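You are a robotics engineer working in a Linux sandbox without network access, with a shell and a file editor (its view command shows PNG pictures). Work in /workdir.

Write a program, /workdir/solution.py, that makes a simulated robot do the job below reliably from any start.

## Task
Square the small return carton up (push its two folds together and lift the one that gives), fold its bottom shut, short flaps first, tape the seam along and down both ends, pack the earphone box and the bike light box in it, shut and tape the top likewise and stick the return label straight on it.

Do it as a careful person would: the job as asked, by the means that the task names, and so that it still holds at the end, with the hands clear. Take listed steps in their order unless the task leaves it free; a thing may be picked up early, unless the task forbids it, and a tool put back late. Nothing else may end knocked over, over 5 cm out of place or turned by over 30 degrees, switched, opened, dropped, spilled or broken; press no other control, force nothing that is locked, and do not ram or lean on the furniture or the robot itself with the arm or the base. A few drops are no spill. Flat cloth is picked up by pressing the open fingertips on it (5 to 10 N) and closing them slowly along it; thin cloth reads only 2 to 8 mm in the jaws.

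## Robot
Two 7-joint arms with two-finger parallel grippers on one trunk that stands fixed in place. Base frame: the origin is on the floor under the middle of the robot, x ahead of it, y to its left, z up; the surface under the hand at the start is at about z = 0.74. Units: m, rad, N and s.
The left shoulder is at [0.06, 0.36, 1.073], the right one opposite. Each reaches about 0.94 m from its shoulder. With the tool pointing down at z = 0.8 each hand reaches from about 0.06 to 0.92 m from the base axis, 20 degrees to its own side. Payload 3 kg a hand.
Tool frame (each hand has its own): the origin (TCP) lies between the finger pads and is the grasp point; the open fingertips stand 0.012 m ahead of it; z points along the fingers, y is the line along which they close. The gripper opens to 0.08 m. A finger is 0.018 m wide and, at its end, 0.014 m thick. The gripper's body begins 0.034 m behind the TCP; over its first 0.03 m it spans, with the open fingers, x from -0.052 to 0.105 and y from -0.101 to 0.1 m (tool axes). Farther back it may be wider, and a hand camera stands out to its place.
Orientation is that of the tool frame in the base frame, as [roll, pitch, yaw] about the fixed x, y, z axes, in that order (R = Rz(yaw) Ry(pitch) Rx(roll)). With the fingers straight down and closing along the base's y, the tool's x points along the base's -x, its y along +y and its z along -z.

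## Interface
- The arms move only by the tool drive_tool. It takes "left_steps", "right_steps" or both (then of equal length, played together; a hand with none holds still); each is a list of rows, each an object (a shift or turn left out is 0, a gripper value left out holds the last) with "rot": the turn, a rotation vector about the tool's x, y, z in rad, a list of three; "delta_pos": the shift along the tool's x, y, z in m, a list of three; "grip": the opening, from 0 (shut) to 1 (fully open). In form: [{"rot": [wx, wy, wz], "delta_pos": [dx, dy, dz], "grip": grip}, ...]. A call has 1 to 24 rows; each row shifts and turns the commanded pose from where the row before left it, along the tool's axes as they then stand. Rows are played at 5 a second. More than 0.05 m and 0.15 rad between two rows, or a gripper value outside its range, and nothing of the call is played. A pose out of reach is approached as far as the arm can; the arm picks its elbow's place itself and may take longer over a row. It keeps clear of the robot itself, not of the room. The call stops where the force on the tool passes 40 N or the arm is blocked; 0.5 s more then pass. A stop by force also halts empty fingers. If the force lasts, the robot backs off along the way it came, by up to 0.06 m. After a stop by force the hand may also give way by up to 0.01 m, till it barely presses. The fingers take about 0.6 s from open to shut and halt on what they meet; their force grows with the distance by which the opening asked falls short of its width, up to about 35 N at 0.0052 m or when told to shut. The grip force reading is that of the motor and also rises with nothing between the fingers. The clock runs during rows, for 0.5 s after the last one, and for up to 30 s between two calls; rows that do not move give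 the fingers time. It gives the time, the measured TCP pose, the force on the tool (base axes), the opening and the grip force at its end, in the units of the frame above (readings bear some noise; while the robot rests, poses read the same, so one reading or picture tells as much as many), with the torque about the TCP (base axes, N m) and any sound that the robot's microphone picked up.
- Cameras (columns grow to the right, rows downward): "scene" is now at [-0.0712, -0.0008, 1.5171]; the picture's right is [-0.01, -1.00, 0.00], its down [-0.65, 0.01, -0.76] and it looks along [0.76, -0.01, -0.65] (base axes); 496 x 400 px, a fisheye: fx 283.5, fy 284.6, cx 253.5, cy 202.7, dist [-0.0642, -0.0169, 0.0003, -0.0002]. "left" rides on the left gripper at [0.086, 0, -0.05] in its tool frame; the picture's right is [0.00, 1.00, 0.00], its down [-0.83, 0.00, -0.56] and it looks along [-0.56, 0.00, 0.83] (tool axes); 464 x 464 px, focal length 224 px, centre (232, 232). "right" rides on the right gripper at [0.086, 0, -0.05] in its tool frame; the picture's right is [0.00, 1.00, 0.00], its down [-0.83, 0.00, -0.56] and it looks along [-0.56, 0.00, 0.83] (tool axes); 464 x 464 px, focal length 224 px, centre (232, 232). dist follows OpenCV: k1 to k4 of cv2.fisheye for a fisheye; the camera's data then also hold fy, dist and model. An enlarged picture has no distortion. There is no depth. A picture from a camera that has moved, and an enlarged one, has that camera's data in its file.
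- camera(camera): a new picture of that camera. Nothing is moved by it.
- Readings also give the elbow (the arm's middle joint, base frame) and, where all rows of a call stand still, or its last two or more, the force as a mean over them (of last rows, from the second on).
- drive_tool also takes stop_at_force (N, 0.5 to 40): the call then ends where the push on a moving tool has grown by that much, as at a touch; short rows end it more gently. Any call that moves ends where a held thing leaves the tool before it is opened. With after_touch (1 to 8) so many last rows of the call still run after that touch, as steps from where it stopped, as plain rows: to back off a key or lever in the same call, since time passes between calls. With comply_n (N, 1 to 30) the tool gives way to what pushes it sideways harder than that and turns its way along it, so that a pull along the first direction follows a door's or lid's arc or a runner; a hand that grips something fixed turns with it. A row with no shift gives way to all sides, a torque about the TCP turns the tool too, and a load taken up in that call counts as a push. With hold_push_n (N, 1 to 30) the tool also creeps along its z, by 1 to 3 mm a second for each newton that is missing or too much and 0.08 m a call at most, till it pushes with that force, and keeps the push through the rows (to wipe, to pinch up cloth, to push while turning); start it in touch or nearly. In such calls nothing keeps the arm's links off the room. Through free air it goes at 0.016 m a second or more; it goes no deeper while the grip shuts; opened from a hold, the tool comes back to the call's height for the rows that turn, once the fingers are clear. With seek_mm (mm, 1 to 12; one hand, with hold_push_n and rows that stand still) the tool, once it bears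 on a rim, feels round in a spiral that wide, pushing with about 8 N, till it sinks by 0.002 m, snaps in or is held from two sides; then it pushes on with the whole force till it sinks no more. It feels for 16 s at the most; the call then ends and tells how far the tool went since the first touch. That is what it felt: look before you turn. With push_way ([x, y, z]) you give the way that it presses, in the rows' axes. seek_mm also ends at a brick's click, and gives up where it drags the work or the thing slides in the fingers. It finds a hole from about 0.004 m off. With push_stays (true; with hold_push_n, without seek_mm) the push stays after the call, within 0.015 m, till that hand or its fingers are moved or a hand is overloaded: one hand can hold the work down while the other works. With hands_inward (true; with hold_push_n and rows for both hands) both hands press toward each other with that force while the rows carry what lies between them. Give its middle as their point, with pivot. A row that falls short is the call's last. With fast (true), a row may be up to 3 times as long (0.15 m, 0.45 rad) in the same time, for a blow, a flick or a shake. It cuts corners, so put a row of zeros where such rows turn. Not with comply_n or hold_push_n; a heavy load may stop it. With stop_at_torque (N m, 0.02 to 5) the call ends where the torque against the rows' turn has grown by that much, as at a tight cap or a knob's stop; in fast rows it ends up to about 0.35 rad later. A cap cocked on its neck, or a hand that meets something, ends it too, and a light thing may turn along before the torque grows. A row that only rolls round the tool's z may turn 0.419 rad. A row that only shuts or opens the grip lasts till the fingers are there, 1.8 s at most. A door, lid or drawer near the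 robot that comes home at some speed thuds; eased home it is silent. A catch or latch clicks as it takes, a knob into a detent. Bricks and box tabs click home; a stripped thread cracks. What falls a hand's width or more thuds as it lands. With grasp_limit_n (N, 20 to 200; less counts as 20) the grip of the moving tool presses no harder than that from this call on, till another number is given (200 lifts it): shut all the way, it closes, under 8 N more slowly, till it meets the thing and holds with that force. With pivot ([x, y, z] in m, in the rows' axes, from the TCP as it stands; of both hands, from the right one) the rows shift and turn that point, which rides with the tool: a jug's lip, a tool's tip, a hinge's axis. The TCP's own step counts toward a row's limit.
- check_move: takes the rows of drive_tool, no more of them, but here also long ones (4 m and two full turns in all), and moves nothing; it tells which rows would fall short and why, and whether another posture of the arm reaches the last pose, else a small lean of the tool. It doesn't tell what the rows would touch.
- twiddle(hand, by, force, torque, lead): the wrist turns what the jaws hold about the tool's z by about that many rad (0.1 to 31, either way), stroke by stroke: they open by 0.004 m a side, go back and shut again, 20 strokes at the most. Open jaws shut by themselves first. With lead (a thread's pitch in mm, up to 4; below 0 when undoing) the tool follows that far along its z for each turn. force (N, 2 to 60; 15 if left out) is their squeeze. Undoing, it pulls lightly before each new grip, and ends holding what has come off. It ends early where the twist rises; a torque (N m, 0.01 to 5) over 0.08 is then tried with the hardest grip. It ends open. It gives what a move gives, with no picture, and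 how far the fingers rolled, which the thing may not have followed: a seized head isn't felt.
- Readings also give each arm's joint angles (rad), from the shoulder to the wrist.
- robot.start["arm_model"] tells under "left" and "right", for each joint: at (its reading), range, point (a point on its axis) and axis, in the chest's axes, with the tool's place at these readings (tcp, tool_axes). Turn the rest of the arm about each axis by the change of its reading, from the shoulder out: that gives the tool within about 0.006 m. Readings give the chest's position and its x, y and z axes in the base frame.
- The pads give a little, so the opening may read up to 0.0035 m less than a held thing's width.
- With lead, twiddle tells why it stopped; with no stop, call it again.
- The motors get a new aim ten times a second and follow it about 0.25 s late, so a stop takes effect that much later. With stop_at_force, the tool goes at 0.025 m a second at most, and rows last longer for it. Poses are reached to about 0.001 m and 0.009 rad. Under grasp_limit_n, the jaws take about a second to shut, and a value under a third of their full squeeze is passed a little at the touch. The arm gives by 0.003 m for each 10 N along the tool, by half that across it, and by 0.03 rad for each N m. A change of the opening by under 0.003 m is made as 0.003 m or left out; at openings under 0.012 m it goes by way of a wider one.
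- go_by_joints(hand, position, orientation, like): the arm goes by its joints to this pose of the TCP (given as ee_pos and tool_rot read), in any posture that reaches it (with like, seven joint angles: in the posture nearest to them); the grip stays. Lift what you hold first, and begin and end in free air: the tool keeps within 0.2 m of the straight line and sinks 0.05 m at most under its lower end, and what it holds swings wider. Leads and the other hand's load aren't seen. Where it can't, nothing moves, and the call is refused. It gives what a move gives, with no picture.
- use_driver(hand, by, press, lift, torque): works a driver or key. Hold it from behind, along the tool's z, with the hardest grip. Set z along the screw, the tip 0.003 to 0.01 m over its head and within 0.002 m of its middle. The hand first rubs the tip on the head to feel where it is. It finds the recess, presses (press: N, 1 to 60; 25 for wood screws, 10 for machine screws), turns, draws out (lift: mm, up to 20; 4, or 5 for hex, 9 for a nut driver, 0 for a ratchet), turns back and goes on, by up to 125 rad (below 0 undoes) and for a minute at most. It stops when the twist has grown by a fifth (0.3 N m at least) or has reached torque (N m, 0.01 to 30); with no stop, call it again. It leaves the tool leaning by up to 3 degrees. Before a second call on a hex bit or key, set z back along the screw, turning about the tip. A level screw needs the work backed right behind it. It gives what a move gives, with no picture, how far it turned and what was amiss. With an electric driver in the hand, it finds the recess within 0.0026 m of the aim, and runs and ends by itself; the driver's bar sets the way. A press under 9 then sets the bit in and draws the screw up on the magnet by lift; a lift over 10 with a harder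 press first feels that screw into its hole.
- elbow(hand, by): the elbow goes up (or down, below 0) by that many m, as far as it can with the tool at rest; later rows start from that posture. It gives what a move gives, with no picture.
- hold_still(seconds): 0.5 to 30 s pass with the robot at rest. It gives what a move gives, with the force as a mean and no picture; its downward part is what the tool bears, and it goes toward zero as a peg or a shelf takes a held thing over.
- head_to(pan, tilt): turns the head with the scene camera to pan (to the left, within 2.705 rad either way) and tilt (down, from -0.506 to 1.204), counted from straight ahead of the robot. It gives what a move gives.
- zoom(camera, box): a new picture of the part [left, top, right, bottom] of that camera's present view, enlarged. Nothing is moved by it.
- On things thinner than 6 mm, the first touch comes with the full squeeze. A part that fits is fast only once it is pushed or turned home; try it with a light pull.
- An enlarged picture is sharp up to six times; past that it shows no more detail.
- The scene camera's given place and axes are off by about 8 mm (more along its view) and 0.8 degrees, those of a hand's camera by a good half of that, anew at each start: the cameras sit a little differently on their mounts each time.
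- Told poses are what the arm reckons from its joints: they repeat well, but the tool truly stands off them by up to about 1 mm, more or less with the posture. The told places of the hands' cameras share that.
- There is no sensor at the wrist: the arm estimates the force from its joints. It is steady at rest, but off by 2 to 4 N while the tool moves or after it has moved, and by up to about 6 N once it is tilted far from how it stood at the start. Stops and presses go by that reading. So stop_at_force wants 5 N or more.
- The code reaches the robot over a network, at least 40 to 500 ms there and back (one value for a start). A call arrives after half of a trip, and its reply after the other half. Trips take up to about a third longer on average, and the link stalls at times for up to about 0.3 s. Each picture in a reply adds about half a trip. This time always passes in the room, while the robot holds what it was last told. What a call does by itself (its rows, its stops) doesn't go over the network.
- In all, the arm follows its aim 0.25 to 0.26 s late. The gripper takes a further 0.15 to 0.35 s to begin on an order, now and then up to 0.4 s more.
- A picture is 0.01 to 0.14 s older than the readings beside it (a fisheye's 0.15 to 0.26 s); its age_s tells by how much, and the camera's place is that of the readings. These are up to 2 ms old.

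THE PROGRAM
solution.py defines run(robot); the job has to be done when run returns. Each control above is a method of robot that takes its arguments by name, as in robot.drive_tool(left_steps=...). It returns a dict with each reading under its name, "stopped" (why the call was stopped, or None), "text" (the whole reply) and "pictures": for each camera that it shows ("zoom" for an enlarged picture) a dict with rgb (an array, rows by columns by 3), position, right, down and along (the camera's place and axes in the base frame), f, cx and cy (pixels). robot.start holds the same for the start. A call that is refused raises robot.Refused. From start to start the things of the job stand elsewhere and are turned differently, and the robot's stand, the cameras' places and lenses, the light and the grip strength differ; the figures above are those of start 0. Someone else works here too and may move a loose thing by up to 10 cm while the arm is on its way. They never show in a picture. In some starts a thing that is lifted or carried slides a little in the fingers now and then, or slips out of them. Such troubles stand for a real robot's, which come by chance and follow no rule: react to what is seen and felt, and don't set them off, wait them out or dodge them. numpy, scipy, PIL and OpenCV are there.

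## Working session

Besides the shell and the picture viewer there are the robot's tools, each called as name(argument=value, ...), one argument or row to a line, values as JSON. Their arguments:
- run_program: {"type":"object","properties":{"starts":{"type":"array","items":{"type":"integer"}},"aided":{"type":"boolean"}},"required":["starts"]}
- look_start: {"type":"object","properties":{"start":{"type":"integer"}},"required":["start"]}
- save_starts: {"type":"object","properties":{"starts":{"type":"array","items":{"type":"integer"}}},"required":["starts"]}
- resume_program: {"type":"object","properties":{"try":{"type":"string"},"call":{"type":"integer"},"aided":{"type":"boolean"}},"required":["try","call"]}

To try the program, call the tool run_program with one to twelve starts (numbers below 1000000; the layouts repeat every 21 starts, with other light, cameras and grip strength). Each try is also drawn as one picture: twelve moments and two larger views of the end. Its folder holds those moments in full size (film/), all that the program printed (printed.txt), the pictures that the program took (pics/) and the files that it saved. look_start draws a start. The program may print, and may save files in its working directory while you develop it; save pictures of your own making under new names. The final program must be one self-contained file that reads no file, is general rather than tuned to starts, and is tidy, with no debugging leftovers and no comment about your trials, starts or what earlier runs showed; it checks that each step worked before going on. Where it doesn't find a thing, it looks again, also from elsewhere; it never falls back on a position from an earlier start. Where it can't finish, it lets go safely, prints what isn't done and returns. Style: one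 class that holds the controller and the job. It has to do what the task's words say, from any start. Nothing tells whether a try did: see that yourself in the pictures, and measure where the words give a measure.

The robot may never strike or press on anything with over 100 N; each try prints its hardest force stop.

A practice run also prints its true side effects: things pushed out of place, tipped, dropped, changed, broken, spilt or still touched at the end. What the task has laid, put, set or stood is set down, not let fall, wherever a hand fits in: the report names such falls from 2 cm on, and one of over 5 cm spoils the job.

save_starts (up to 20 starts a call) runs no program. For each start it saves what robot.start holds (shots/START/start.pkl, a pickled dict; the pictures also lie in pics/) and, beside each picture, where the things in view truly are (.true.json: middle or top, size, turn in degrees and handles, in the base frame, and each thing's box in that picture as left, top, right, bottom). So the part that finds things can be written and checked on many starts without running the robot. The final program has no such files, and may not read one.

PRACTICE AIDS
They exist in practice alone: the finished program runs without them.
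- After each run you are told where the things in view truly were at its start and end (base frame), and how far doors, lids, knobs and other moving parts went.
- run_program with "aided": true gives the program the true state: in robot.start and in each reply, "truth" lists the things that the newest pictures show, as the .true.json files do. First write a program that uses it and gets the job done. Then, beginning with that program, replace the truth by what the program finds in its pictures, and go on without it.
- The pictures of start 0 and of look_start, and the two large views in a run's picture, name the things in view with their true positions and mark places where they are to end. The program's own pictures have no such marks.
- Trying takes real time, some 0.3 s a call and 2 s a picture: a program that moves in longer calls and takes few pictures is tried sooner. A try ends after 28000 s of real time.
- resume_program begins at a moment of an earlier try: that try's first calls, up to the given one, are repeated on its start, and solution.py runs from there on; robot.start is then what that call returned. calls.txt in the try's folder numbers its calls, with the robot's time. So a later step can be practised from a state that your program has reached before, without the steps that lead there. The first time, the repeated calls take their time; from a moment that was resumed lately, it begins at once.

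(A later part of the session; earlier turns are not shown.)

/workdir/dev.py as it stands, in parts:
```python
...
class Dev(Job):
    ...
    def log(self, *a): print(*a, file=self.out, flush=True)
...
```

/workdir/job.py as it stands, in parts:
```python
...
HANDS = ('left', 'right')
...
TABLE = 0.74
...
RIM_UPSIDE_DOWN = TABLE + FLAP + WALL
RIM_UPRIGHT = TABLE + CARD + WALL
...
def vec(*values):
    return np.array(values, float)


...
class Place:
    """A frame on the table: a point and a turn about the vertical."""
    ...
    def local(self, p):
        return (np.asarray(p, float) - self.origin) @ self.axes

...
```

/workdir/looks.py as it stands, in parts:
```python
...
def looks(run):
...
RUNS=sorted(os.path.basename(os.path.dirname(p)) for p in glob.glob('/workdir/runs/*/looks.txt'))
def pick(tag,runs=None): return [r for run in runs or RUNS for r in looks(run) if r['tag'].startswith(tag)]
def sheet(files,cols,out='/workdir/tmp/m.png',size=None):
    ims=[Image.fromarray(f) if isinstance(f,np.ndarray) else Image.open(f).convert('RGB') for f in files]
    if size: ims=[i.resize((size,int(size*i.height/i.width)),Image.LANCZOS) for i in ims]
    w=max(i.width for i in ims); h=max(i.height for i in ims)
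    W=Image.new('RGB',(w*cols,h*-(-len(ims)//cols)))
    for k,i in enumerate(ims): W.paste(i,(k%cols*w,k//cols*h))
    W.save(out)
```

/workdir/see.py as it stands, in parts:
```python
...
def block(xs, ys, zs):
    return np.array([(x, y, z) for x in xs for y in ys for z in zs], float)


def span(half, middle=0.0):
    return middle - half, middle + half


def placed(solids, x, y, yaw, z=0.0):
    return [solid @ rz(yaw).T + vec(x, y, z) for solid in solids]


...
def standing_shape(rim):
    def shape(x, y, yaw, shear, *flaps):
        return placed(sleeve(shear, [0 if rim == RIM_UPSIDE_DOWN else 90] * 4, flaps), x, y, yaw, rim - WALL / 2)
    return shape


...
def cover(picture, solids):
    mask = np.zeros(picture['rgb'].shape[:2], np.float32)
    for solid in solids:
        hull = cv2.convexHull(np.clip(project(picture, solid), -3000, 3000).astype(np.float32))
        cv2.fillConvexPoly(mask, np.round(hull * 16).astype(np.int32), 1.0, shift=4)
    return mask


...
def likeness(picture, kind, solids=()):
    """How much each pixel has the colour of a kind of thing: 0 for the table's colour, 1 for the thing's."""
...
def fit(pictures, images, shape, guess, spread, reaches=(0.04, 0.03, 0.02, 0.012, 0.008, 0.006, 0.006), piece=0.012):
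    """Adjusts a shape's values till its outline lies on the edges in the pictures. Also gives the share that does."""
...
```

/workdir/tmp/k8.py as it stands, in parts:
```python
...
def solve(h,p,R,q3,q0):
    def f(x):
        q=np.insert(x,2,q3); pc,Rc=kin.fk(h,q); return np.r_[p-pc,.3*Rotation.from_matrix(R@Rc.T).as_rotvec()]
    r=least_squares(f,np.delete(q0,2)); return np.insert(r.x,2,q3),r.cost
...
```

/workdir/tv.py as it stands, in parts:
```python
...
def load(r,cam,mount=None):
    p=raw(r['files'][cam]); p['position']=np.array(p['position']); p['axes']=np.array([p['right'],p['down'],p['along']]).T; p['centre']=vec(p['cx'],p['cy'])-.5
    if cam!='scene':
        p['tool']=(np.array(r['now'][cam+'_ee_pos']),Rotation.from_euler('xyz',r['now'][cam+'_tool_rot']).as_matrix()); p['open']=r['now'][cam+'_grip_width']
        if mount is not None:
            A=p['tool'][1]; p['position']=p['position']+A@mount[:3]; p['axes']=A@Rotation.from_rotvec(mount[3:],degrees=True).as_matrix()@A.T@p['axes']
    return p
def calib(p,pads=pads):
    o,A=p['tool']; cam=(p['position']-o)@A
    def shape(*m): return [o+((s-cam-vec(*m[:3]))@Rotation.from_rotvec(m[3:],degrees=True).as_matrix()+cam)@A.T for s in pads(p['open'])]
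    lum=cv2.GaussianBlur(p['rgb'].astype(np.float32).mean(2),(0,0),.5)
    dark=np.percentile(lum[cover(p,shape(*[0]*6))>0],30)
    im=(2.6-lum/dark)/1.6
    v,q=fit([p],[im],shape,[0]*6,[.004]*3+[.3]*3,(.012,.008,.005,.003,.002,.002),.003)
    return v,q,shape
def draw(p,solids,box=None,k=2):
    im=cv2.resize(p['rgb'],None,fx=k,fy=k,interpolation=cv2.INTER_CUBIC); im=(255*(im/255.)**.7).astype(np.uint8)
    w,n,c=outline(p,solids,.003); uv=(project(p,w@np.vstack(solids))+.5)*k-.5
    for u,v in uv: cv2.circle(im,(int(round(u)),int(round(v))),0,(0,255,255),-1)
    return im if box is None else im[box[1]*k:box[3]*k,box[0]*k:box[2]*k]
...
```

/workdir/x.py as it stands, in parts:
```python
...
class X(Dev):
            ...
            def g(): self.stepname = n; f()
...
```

```bash
cd /workdir; ls runs | tail -20; ls shots/0 shots/0/pics; cat start0/pics/000_scene.json
```

```text
055_start4
056_start13
056_start3
056_start4
057_start13
057_start3
057_start4
058_start3
059_start1
059_start3
059_start4
059_start6
060_start0
060_start13
060_start16
060_start18
060_start2
060_start4
060_start6
060_start9
shots/0:
pics
start.pkl

shots/0/pics:
000_left.json
000_left.png
000_left.true.json
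000_right.json
000_right.png
000_right.true.json
000_scene.json
000_scene.png
000_scene.true.json
{"position": [-0.0712, -0.0008, 1.5171], "right": [-0.0095, -1.0, 0.0], "down": [-0.646, 0.0061, -0.7633], "along": [0.7633, -0.0072, -0.646], "f": 283.5, "cx": 253.5, "cy": 202.7, "fy": 284.6, "dist": [-0.0642, -0.0169, 0.0003, -0.0002], "model": "fisheye", "age_s": 0.191}
```

View /workdir/start0/pics/000_scene.png

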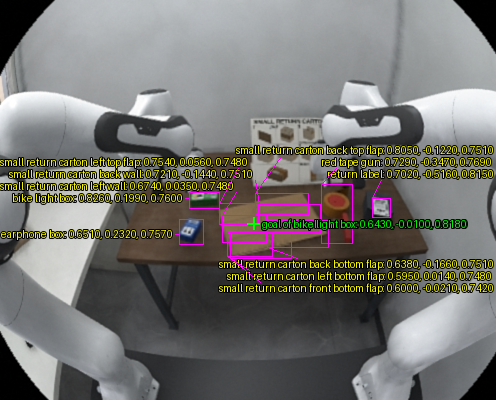

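```bash
cd /workdir && cat > tmp/v1.py <<'EOF'
import sys; sys.path.insert(0,'/workdir')
from tv import *
import pickle
M={}
for run in RUNS:
    L=[r for r in looks(run) if r['tag'].endswith('130')][:6]
    for h in HANDS:
        M[run,h]=np.median([calib(load(r,h))[0] for r in L],0)
pickle.dump(M,open('/workdir/tmp/mounts.pkl','wb'))
for run in RUNS:
    print(run,[r['tag'] for r in looks(run) if r['tag'].endswith('130')])
r=pick('carton long1 130')[0]
print(r['truth'].keys()); print([ (k,t) for k,t in r['truth'].items() if 'flap' in k][:2]); print(r['carton'],r['rim'],r['long'])
EOF
time python3 tmp/v1.py
```

```text
060_start0 ['flat 130', 'flat 130', 'tube 130', 'carton short1 130', 'carton long1 130', 'carton tape1 130', 'carton turn 130', 'carton spread 130', 'carton pack 130', 'carton pack 130', 'carton short2 130', 'carton long2 130', 'carton tape2 130', 'carton label 130']
060_start13 ['flat 130', 'flat 130', 'tube 130', 'carton short1 130', 'carton long1 130', 'carton tape1 130']
060_start16 ['flat 130', 'flat 130', 'tube 130', 'carton short1 130', 'carton long1 130', 'carton tape1 130', 'carton turn 130', 'carton spread 130', 'carton pack 130', 'carton pack 130', 'carton short2 130', 'carton long2 130', 'carton tape2 130', 'carton tape2 130', 'carton tape2 130', 'carton tape2 130', 'carton label 130', 'carton label 130', 'carton label 130', 'carton label 130']
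060_start18 ['flat 130', 'flat 130', 'tube 130', 'carton short1 130', 'carton long1 130', 'carton tape1 130']
060_start2 ['flat 130', 'flat 130', 'tube 130', 'carton short1 130', 'carton long1 130', 'carton tape1 130', 'carton turn 130', 'carton spread 130', 'carton pack 130', 'carton pack 130', 'carton short2 130', 'carton long2 130', 'carton tape2 130', 'carton label 130']
060_start4 ['flat 130', 'flat 130', 'tube 130', 'carton short1 130', 'carton long1 130', 'carton tape1 130', 'carton tape1 130', 'carton tape1 130', 'carton tape1 130', 'carton turn 130', 'carton spread 130', 'carton pack 130', 'carton pack 130', 'carton pack 130', 'carton short2 130', 'carton long2 130', 'carton tape2 130', 'carton tape2 130', 'carton tape2 130', 'carton tape2 130']
060_start6 ['flat 130', 'flat 130', 'tube 130', 'carton short1 130', 'carton long1 130', 'carton tape1 130', 'carton tape1 130', 'carton tape1 130', 'carton tape1 130', 'carton turn 130', 'carton spread 130', 'carton pack 130', 'carton pack 130', 'carton short2 130', 'carton long2 130', 'carton tape2 130', 'carton tape2 130', 'carton tape2 130', 'carton tape2 130']
060_start9 ['flat 130', 'flat 130', 'tube 130', 'carton short1 130', 'carton long1 130', 'carton tape1 130', 'carton turn 130', 'carton spread 130', 'carton pack 130', 'carton pack 130', 'carton short2 130', 'carton long2 130', 'carton tape2 130']
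dict_keys(['carton', 'earphone box', 'inside', 'bike light box', 'return label', 'back bottom flap', 'left bottom flap', 'left wall', 'back wall', 'red tape gun', 'front bottom flap', 'front top flap', 'back top flap', 'right bottom flap', 'carton leaflet', 'right wall', 'right top flap', 'label feeder'])
[('back bottom flap', {'name': 'small return carton back bottom flap', 'centre': [0.618, -0.078, 0.95], 'handles': [[0.584, -0.069, 0.98]], 'moves': 'turns', 'axis': [-0.96, 0.28, 0.0], 'pivot': [0.619, -0.078, 0.912], 'now': -1.2, 'shut_open': [90.0, 0.0], 'call': 165}), ('left bottom flap', {'name': 'small return carton left bottom flap', 'centre': [0.716, -0.025, 0.921], 'handles': [[0.682, -0.038, 0.93]], 'moves': 'turns', 'axis': [-0.32, -0.95, 0.0], 'pivot': [0.75, -0.036, 0.908], 'now': 71.1, 'shut_open': [90.0, 0.0], 'call': 165})]
[0.64325, -0.004749999999999997, 0.0, -16.260204708311946] 0.9119999999999999 0.0
real	0m4.424s
user	0m4.339s
sys	0m0.163s
```

```bash
cd /workdir && cat > tmp/v2.py <<'EOF'
import sys; sys.path.insert(0,'/workdir')
from tv import *
import pickle
M=pickle.load(open('/workdir/tmp/mounts.pkl','rb'))
rng=np.random.default_rng(0)
def true_flaps(r):
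    c=Place(*r['carton'][:2],r['carton'][3]); out=[np.nan]*4
    for k,t in r['truth'].items():
        if k.endswith('flap') and t['pivot'][2]>.8:
            p=c.local(t['pivot']); i=(0 if p[1]>0 else 1) if abs(p[1])>.05 else (2 if p[0]<0 else 3); out[i]=t['now']
    return out
def nominal(r):
    s=r['tag'].split()[1]
    return {'short1':[0,0,0,0],'long1':[0,0,69,69],'spread':[0,0,0,0],'pack':[-28,-28,0,0],'short2':[-28,-28,0,0],'long2':[-28,-28,69,69],'turn':[90]*4,'label':[90]*4}.get(s,[52,52,80,80])
if __name__=='__main__':
  F=[];E=[]
  for r in [r for r in pick('carton') if r['tag'].endswith('130')][:int(sys.argv[1])]:
    P=[load(r,h,M[r['run'],h]) for h in HANDS]; sh=standing_shape(RIM_UPSIDE_DOWN if r['rim']>.9 else RIM_UPRIGHT)
    tr=vec(*r['carton'][:2],r['carton'][3]); g=vec(*(tr+rng.normal(size=3)*vec(.006,.006,3)),0,*nominal(r))
    t=time.time(); I=[likeness(p,'card',sh(*g)) for p in P]
    v,q=fit(P,I,sh,g,[.02,.02,8,2,15,15,15,15]); t=time.time()-t
    e=(v[:3]-tr)*vec(1e3,1e3,1); E.append(e)
    print(r['run'][4:],r['tag'][7:-4],e,'%.1f'%v[3],v[4:],np.array(true_flaps(r)),'%.2f %.1fs'%(q,t))
    if r['tag'].split()[1] in ('long1','tape1','pack') and len(F)<6: F+=[draw(p,sh(*v),(100,50,370,280)) for p in P]
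  sheet(F,2)
EOF
time python3 tmp/v2.py 40
```

```text
start0 short1 [-5.1 -0.1  0.3] 1.6 [ 1.9  4.4  5.7 -2.3] [ 0.1  0.1  0.  -0. ] 0.16 0.2s
start0 long1 [ 1.2  0.1 -0.2] 1.5 [-3.  -4.6 69.  68.9] [ 0.6  0.1  0.  71.1] 0.09 0.2s
start0 tape1 [-0.7  1.5 -1.3] 1.8 [54.3 57.5 80.  78.5] [ 1.2  0.3  0.  88.7] 0.09 0.2s
start0 turn [-0.8 -2.9  0.8] 1.7 [79.5 85.6 90.  89.2] [ 1.6  0.6  0.  90. ] 0.12 0.2s
start0 spread [-1.7 -1.2 -0.8] 0.3 [ 4.9 -2.8  0.1  1.7] [ 1.5  0.5 -0.   0. ] 0.22 0.2s
start0 pack [-2.2 -5.8  3.2] -1.2 [-32.  -24.4   2.4  -0.3] [-28.3 -28.7  -0.    0. ] 0.07 0.2s
start0 pack [ 0.1  3.5 -0.4] -1.6 [-29.9 -17.8   2.6   3.2] [-28.3 -28.7  -0.    0. ] 0.10 0.1s
start0 short2 [-1.7 -3.8  2.5] -1.6 [-32.1 -23.3   2.    6.9] [-28.3 -28.7  -0.    0. ] 0.08 0.2s
start0 long2 [-0.8  0.7 -2.2] 0.0 [-28.  -28.   69.   68.8] [-28.2 -28.6  67.9  70.5] 0.09 0.2s
start0 tape2 [-2.6 -0.2 -0.6] 0.1 [56.  49.1 80.  78.9] [49.2 49.2 88.6 88.6] 0.15 0.2s
start0 label [-0.8 -0.1  0. ] -2.4 [82.9 81.9 90.  90. ] [90.3 90.1 90.  90. ] 0.16 0.2s
start13 short1 [-13.5   1.   -1.5] 1.5 [-0.   0.3  0.  -3.5] [0.1 0.  0.  0. ] 0.16 0.2s
start13 long1 [-11.1  -1.1   0.1] 1.3 [-0.7  0.5 69.  68.9] [ 1.2 -0.2  0.  72.6] 0.19 0.2s
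start13 tape1 [ 7.2  2.7 -0.1] 0.7 [51.9 56.5 83.2 83.7] [ 1.7  0.4 -0.  88.4] 0.21 0.2s
start16 short1 [-8.6  0.6  0. ] 0.3 [-1.4  2.3  0.  -1.9] [ 0.1  0.1  0.  -0. ] 0.20 0.2s
start16 long1 [ 4.8 -1.2  1.3] 2.5 [-0.4 -3.8 69.  68.5] [ 0.8 -0.   0.  73.1] 0.20 0.2s
start16 tape1 [ -5.7 -10.2  -0.1] 1.9 [46.2 59.4 83.6 84. ] [ 1.4  0.   0.  88.7] 0.16 0.2s
start16 turn [ 8.9 -2.   2.8] 2.3 [85.  90.3 90.  89.3] [ 1.7  0.5  0.  90. ] 0.14 0.2s
start16 spread [-1.2 -1.8 -0.3] 0.7 [ 2.8  1.1  4.3 -3.2] [ 1.5  0.5 -0.   0. ] 0.25 0.2s
start16 pack [-1.5 -2.7 -0.1] 0.5 [-25.9 -25.2   0.4   0.6] [-29.1 -28.8  -0.    0. ] 0.16 0.2s
start16 pack [-2.1 -1.9 -0.3] -0.0 [-27.  -25.5   1.7   0.7] [-29.1 -28.8  -0.    0. ] 0.16 0.2s
start16 short2 [-2.  -2.5 -0. ] 0.3 [-25.9 -29.4   0.    1. ] [-29.1 -28.8  -0.    0. ] 0.11 0.2s
start16 long2 [-1.4 -2.3 -0.4] 0.6 [-29.3 -28.   69.   68.3] [-29.  -28.7  67.   70.6] 0.13 0.2s
start16 tape2 [-3.4 -4.6  0.4] 2.2 [61.  46.9 84.4 83.5] [49.7 49.8 88.6 88.6] 0.28 0.2s
start16 tape2 [-0.5 -1.   0.1] 0.3 [82.5 78.4 80.5 78.3] [90.3 90.1 90.  90. ] 0.18 0.2s
start16 tape2 [ 3.2 -0.8 -0.4] -2.8 [40.8 74.1 79.9 80. ] [90.3 90.1 90.  90. ] 0.16 0.2s
start16 tape2 [-0.  -0.1 -1.3] 0.2 [82.1 51.1 80.7 79.1] [90.1 90.2 89.9 89.9] 0.14 0.2s
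start16 label [ 6.2 -3.9  0.8] 0.8 [88.8 86.3 90.  90.3] [90.1 90.  89.8 89.8] 0.16 0.2s
start16 label [ 5.8 -2.9  0.7] 0.0 [88.8 85.9 90.  88.5] [90.1 90.  89.8 89.8] 0.16 0.2s
start16 label [-6.5  1.3  4.8] -1.6 [82.1 83.9 90.  90. ] [90.  90.  89.7 89.7] 0.18 0.2s
start16 label [ 5.5 -1.1 -0.7] -1.3 [87.6 84.8 90.  86.8] [90.  90.  89.7 89.7] 0.15 0.1s
start18 short1 [-6.5  1.   0.7] 0.4 [-1.1  3.2  6.1 -2.3] [ 0.2  0.   0.  -0. ] 0.20 0.1s
start18 long1 [-5.6 -0.3  0.6] 2.5 [-4.1 -1.3 69.  67.9] [ 1.   0.2  0.  70.5] 0.24 0.2s
start18 tape1 [-15.8  -1.6   0.2] 1.4 [49.9 46.6 84.7 81.4] [ 1.5  0.4  0.  88.7] 0.22 0.2s
start2 short1 [-6.5  3.1  0.7] -0.2 [-2.7  2.   0.  -4.9] [0.  0.1 0.  0. ] 0.19 0.1s
start2 long1 [-7.4  2.7 -0.3] 2.3 [-3.9 -0.7 69.  69.1] [-0.7 -0.2  0.  74. ] 0.23 0.2s
start2 tape1 [-7.  -2.   3.6] 1.0 [55.4 54.  82.9 86.5] [51.5  0.1  0.  88.7] 0.14 0.2s
start2 turn [-0.3  1.5  1. ] 1.2 [81.2 87.3 90.  90. ] [90.3  0.2  0.  90. ] 0.15 0.2s
start2 spread [ 1.4 -0.3  0.8] -1.3 [1.6 1.6 1.6 2.9] [ 1.4  0.  -0.   0. ] 0.22 0.1s
start2 pack [ 0.9  2.7 -1.2] 0.4 [-29.6 -28.   -0.8   0.8] [-28.5 -28.4  -0.    0. ] 0.11 0.2s
real	0m10.255s
user	0m10.153s
sys	0m0.221s
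```

View /workdir/tmp/m.png

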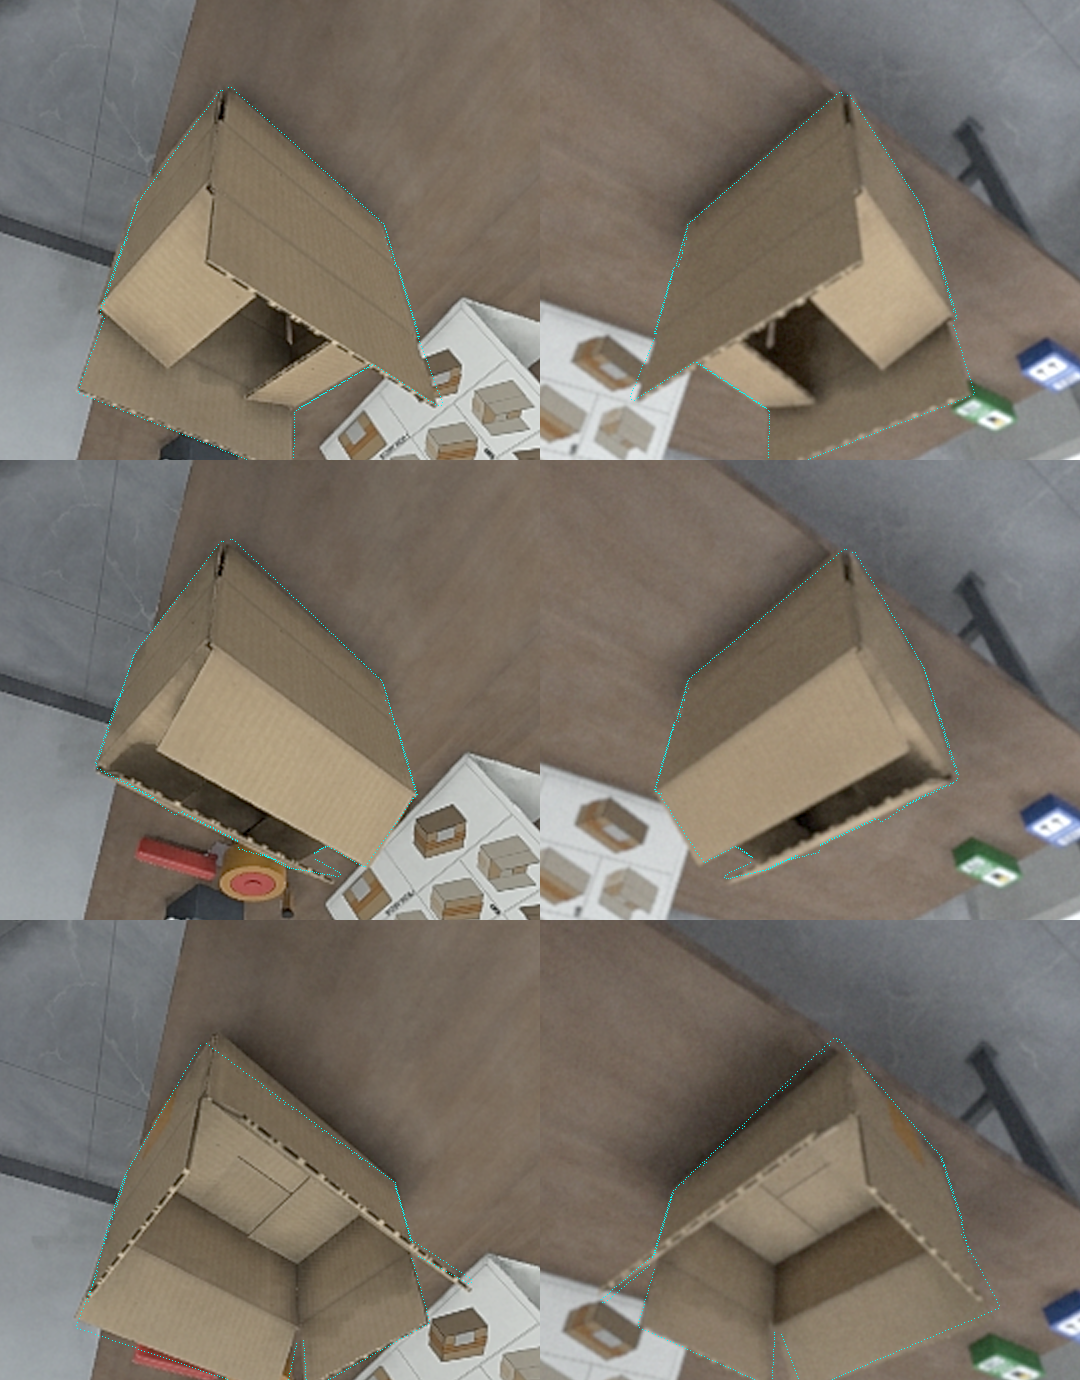

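```bash
cd /workdir && cat > tmp/v3.py <<'EOF'
import sys; sys.path.insert(0,'/workdir'); sys.path.insert(0,'/workdir/tmp')
from v2 import *
F=[]
for run in ['060_start0','060_start13','060_start16','060_start18','060_start2','060_start4','060_start6','060_start9']:
    r=pick('carton tape1 130',[run])[0]; h='left' if len(F)%4==0 else 'right'
    p=load(r,h,M[run,h]); sh=standing_shape(RIM_UPSIDE_DOWN); g=vec(*r['carton'][:2],r['carton'][3],0,*nominal(r))
    I=likeness(p,'card',sh(*g)); m=cover(p,sh(*g))>0
    print(run,np.percentile(I[m],[10,50,90]).round(2)*10)
    F+=[p['rgb'][40:300,90:380].copy(),np.dstack([np.clip(I*128+64,0,255).astype(np.uint8)]*3)[40:300,90:380]]
sheet(F,4)
EOF
python3 tmp/v3.py
```

```text
060_start0 [4.4 6.9 8.3]
060_start13 [4.6 7.4 9.4]
060_start16 [3.6 6.4 8. ]
060_start18 [ 3.6  7.8 10.1]
060_start2 [4.5 6.8 8.3]
060_start4 [ 2.9  7.6 11.2]
060_start6 [2.3 5.8 7.8]
060_start9 [ 4.2  7.2 10.5]
```

View /workdir/tmp/m.png

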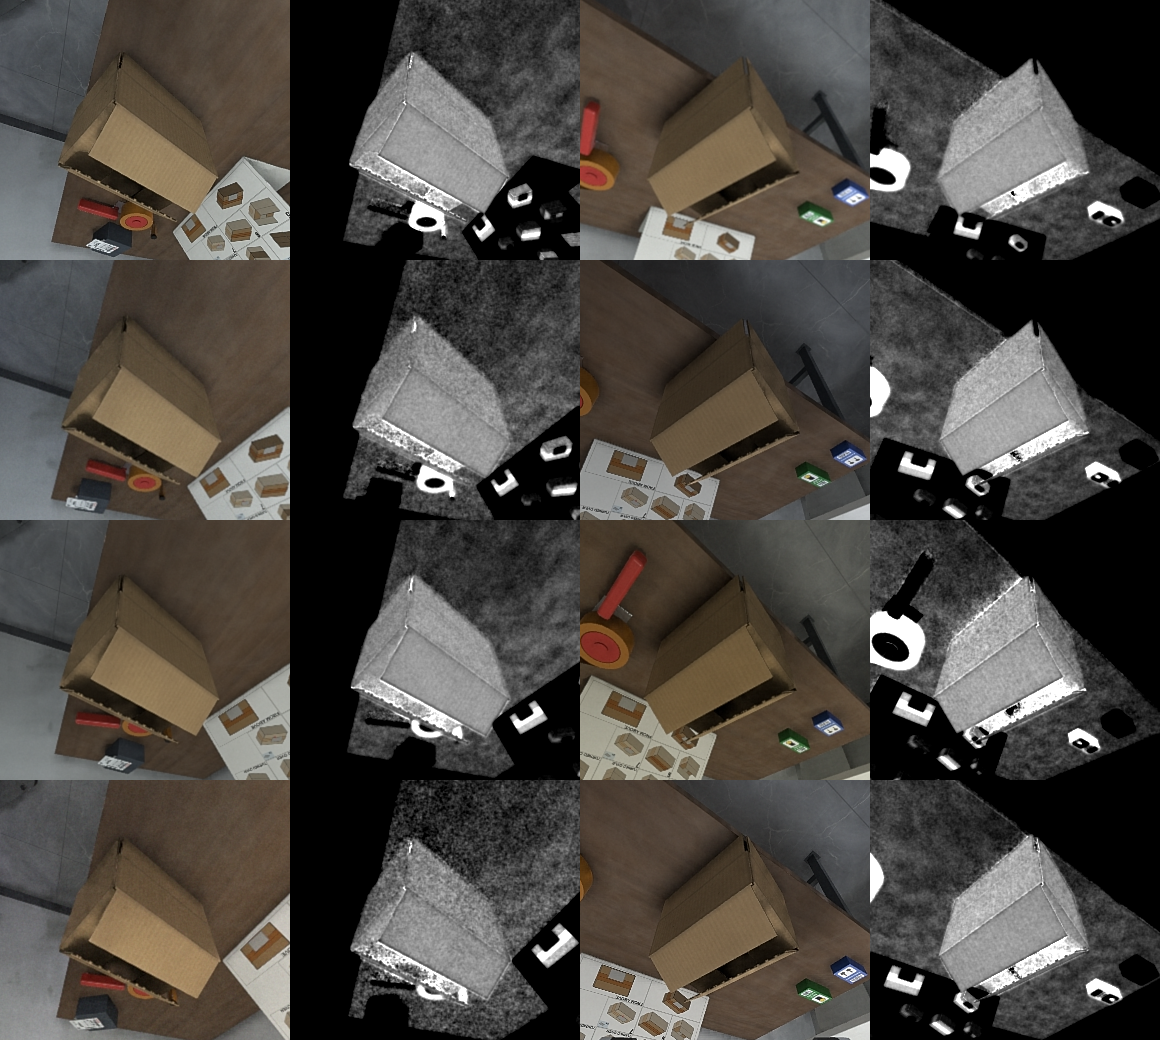

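```bash
cd /workdir && cat > tmp/v4.py <<'EOF'
import sys; sys.path.insert(0,'/workdir'); sys.path.insert(0,'/workdir/tmp')
from v2 import *
np.set_printoptions(precision=3)
F=[]
for run in RUNS:
  for h in HANDS:
    r=pick('carton tape1 130',[run])[0]
    p=load(r,h,M[run,h]); sh=standing_shape(RIM_UPSIDE_DOWN); g=vec(*r['carton'][:2],r['carton'][3],0,*nominal(r))
    m=(cover(p,sh(*g))>0).astype(np.uint8); L=np.log(cv2.blur(p['rgb'].astype(np.float32),(3,3))+1)
    tb=cover(p,[block((.58,.9),(-.2,.35),(TABLE,))])>0
    walls=cover(p,placed([block(span(.11),span(.075),(TABLE,.86))],*g[:3]))>0
    ins=(cv2.erode(m,np.ones((7,7)))>0)&walls; out=(cv2.dilate(m,np.ones((31,31)))>0)&(cv2.dilate(m,np.ones((7,7)))==0)&tb
    C=np.dstack([L[...,0]-L[...,1],L[...,1]-L[...,2]])
    far=tb&(cv2.dilate(m,np.ones((41,41)))==0)
    a,b=C[ins],C[out]; ma,mb=np.median(a,0),np.median(b,0)
    cl=lambda x,m:x[np.linalg.norm(x-m,axis=1)<.15]
    S=np.cov(cl(a,ma).T)+np.cov(cl(b,mb).T); w=np.linalg.solve(S,ma-mb); w/=w[1]
    sep=lambda w:w@(ma-mb)/np.sqrt(w@S@w/2)
    print(run[4:],h,'card',ma,'near',mb,'far',np.median(C[far],0),'w',w[0].round(2),'sep %.1f %.1f %.1f'%(sep(w),sep(vec(0,1)),sep(vec(-1,1))), 'd %.3f'%(vec(-1,1)@(ma-mb)))
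    if h==('left' if len(F)%2 else 'right'): 
        t=C@vec(-1,1); F.append(np.dstack([np.clip((t-vec(-1,1)@mb)/.15*128+64,0,255).astype(np.uint8)]*3)[40:300,90:380])
sheet(F[:8],4)
EOF
python3 tmp/v4.py
```

```text
start0 left card [0.158 0.295] near [0.161 0.181] far [0.161 0.177] w -0.91 sep 7.1 5.4 7.0 d 0.118
start0 right card [0.167 0.275] near [0.171 0.159] far [0.17  0.161] w -0.77 sep 6.6 5.5 6.5 d 0.120
start13 left card [0.204 0.327] near [0.218 0.221] far [0.203 0.204] w -0.89 sep 9.2 6.8 9.1 d 0.120
start13 right card [0.171 0.307] near [0.181 0.198] far [0.178 0.193] w -0.9 sep 8.6 6.6 8.6 d 0.119
start16 left card [0.155 0.285] near [0.159 0.178] far [0.158 0.172] w -0.76 sep 5.7 4.8 5.6 d 0.111
start16 right card [0.208 0.326] near [0.212 0.209] far [0.213 0.207] w -1.27 sep 9.4 5.4 9.0 d 0.120
start18 left card [0.207 0.311] near [0.211 0.196] far [0.206 0.19 ] w -0.95 sep 7.0 5.4 7.0 d 0.119
start18 right card [0.182 0.302] near [0.191 0.182] far [0.189 0.177] w -1.12 sep 8.6 5.6 8.5 d 0.128
start2 left card [0.174 0.326] near [0.187 0.218] far [0.175 0.206] w -1.2 sep 10.1 6.0 9.9 d 0.120
start2 right card [0.191 0.319] near [0.2   0.208] far [0.2   0.206] w -0.69 sep 5.9 5.1 5.7 d 0.120
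start4 left card [0.17  0.305] near [0.191 0.219] far [0.17  0.195] w -1.64 sep 8.2 4.6 7.4 d 0.107
start4 right card [0.207 0.421] near [0.226 0.324] far [0.233 0.299] w -1.4 sep 5.9 3.1 5.5 d 0.116
start6 left card [0.2   0.324] near [0.213 0.235] far [0.2   0.223] w -0.82 sep 3.7 3.2 3.7 d 0.102
start6 right card [0.16  0.328] near [0.166 0.215] far [0.17  0.222] w -0.46 sep 4.2 4.0 4.0 d 0.119
start9 left card [0.144 0.246] near [0.136 0.115] far [0.139 0.116] w -0.84 sep 9.5 7.2 9.3 d 0.124
start9 right card [0.188 0.304] near [0.193 0.193] far [0.191 0.185] w -1.01 sep 8.4 5.5 8.4 d 0.117
```

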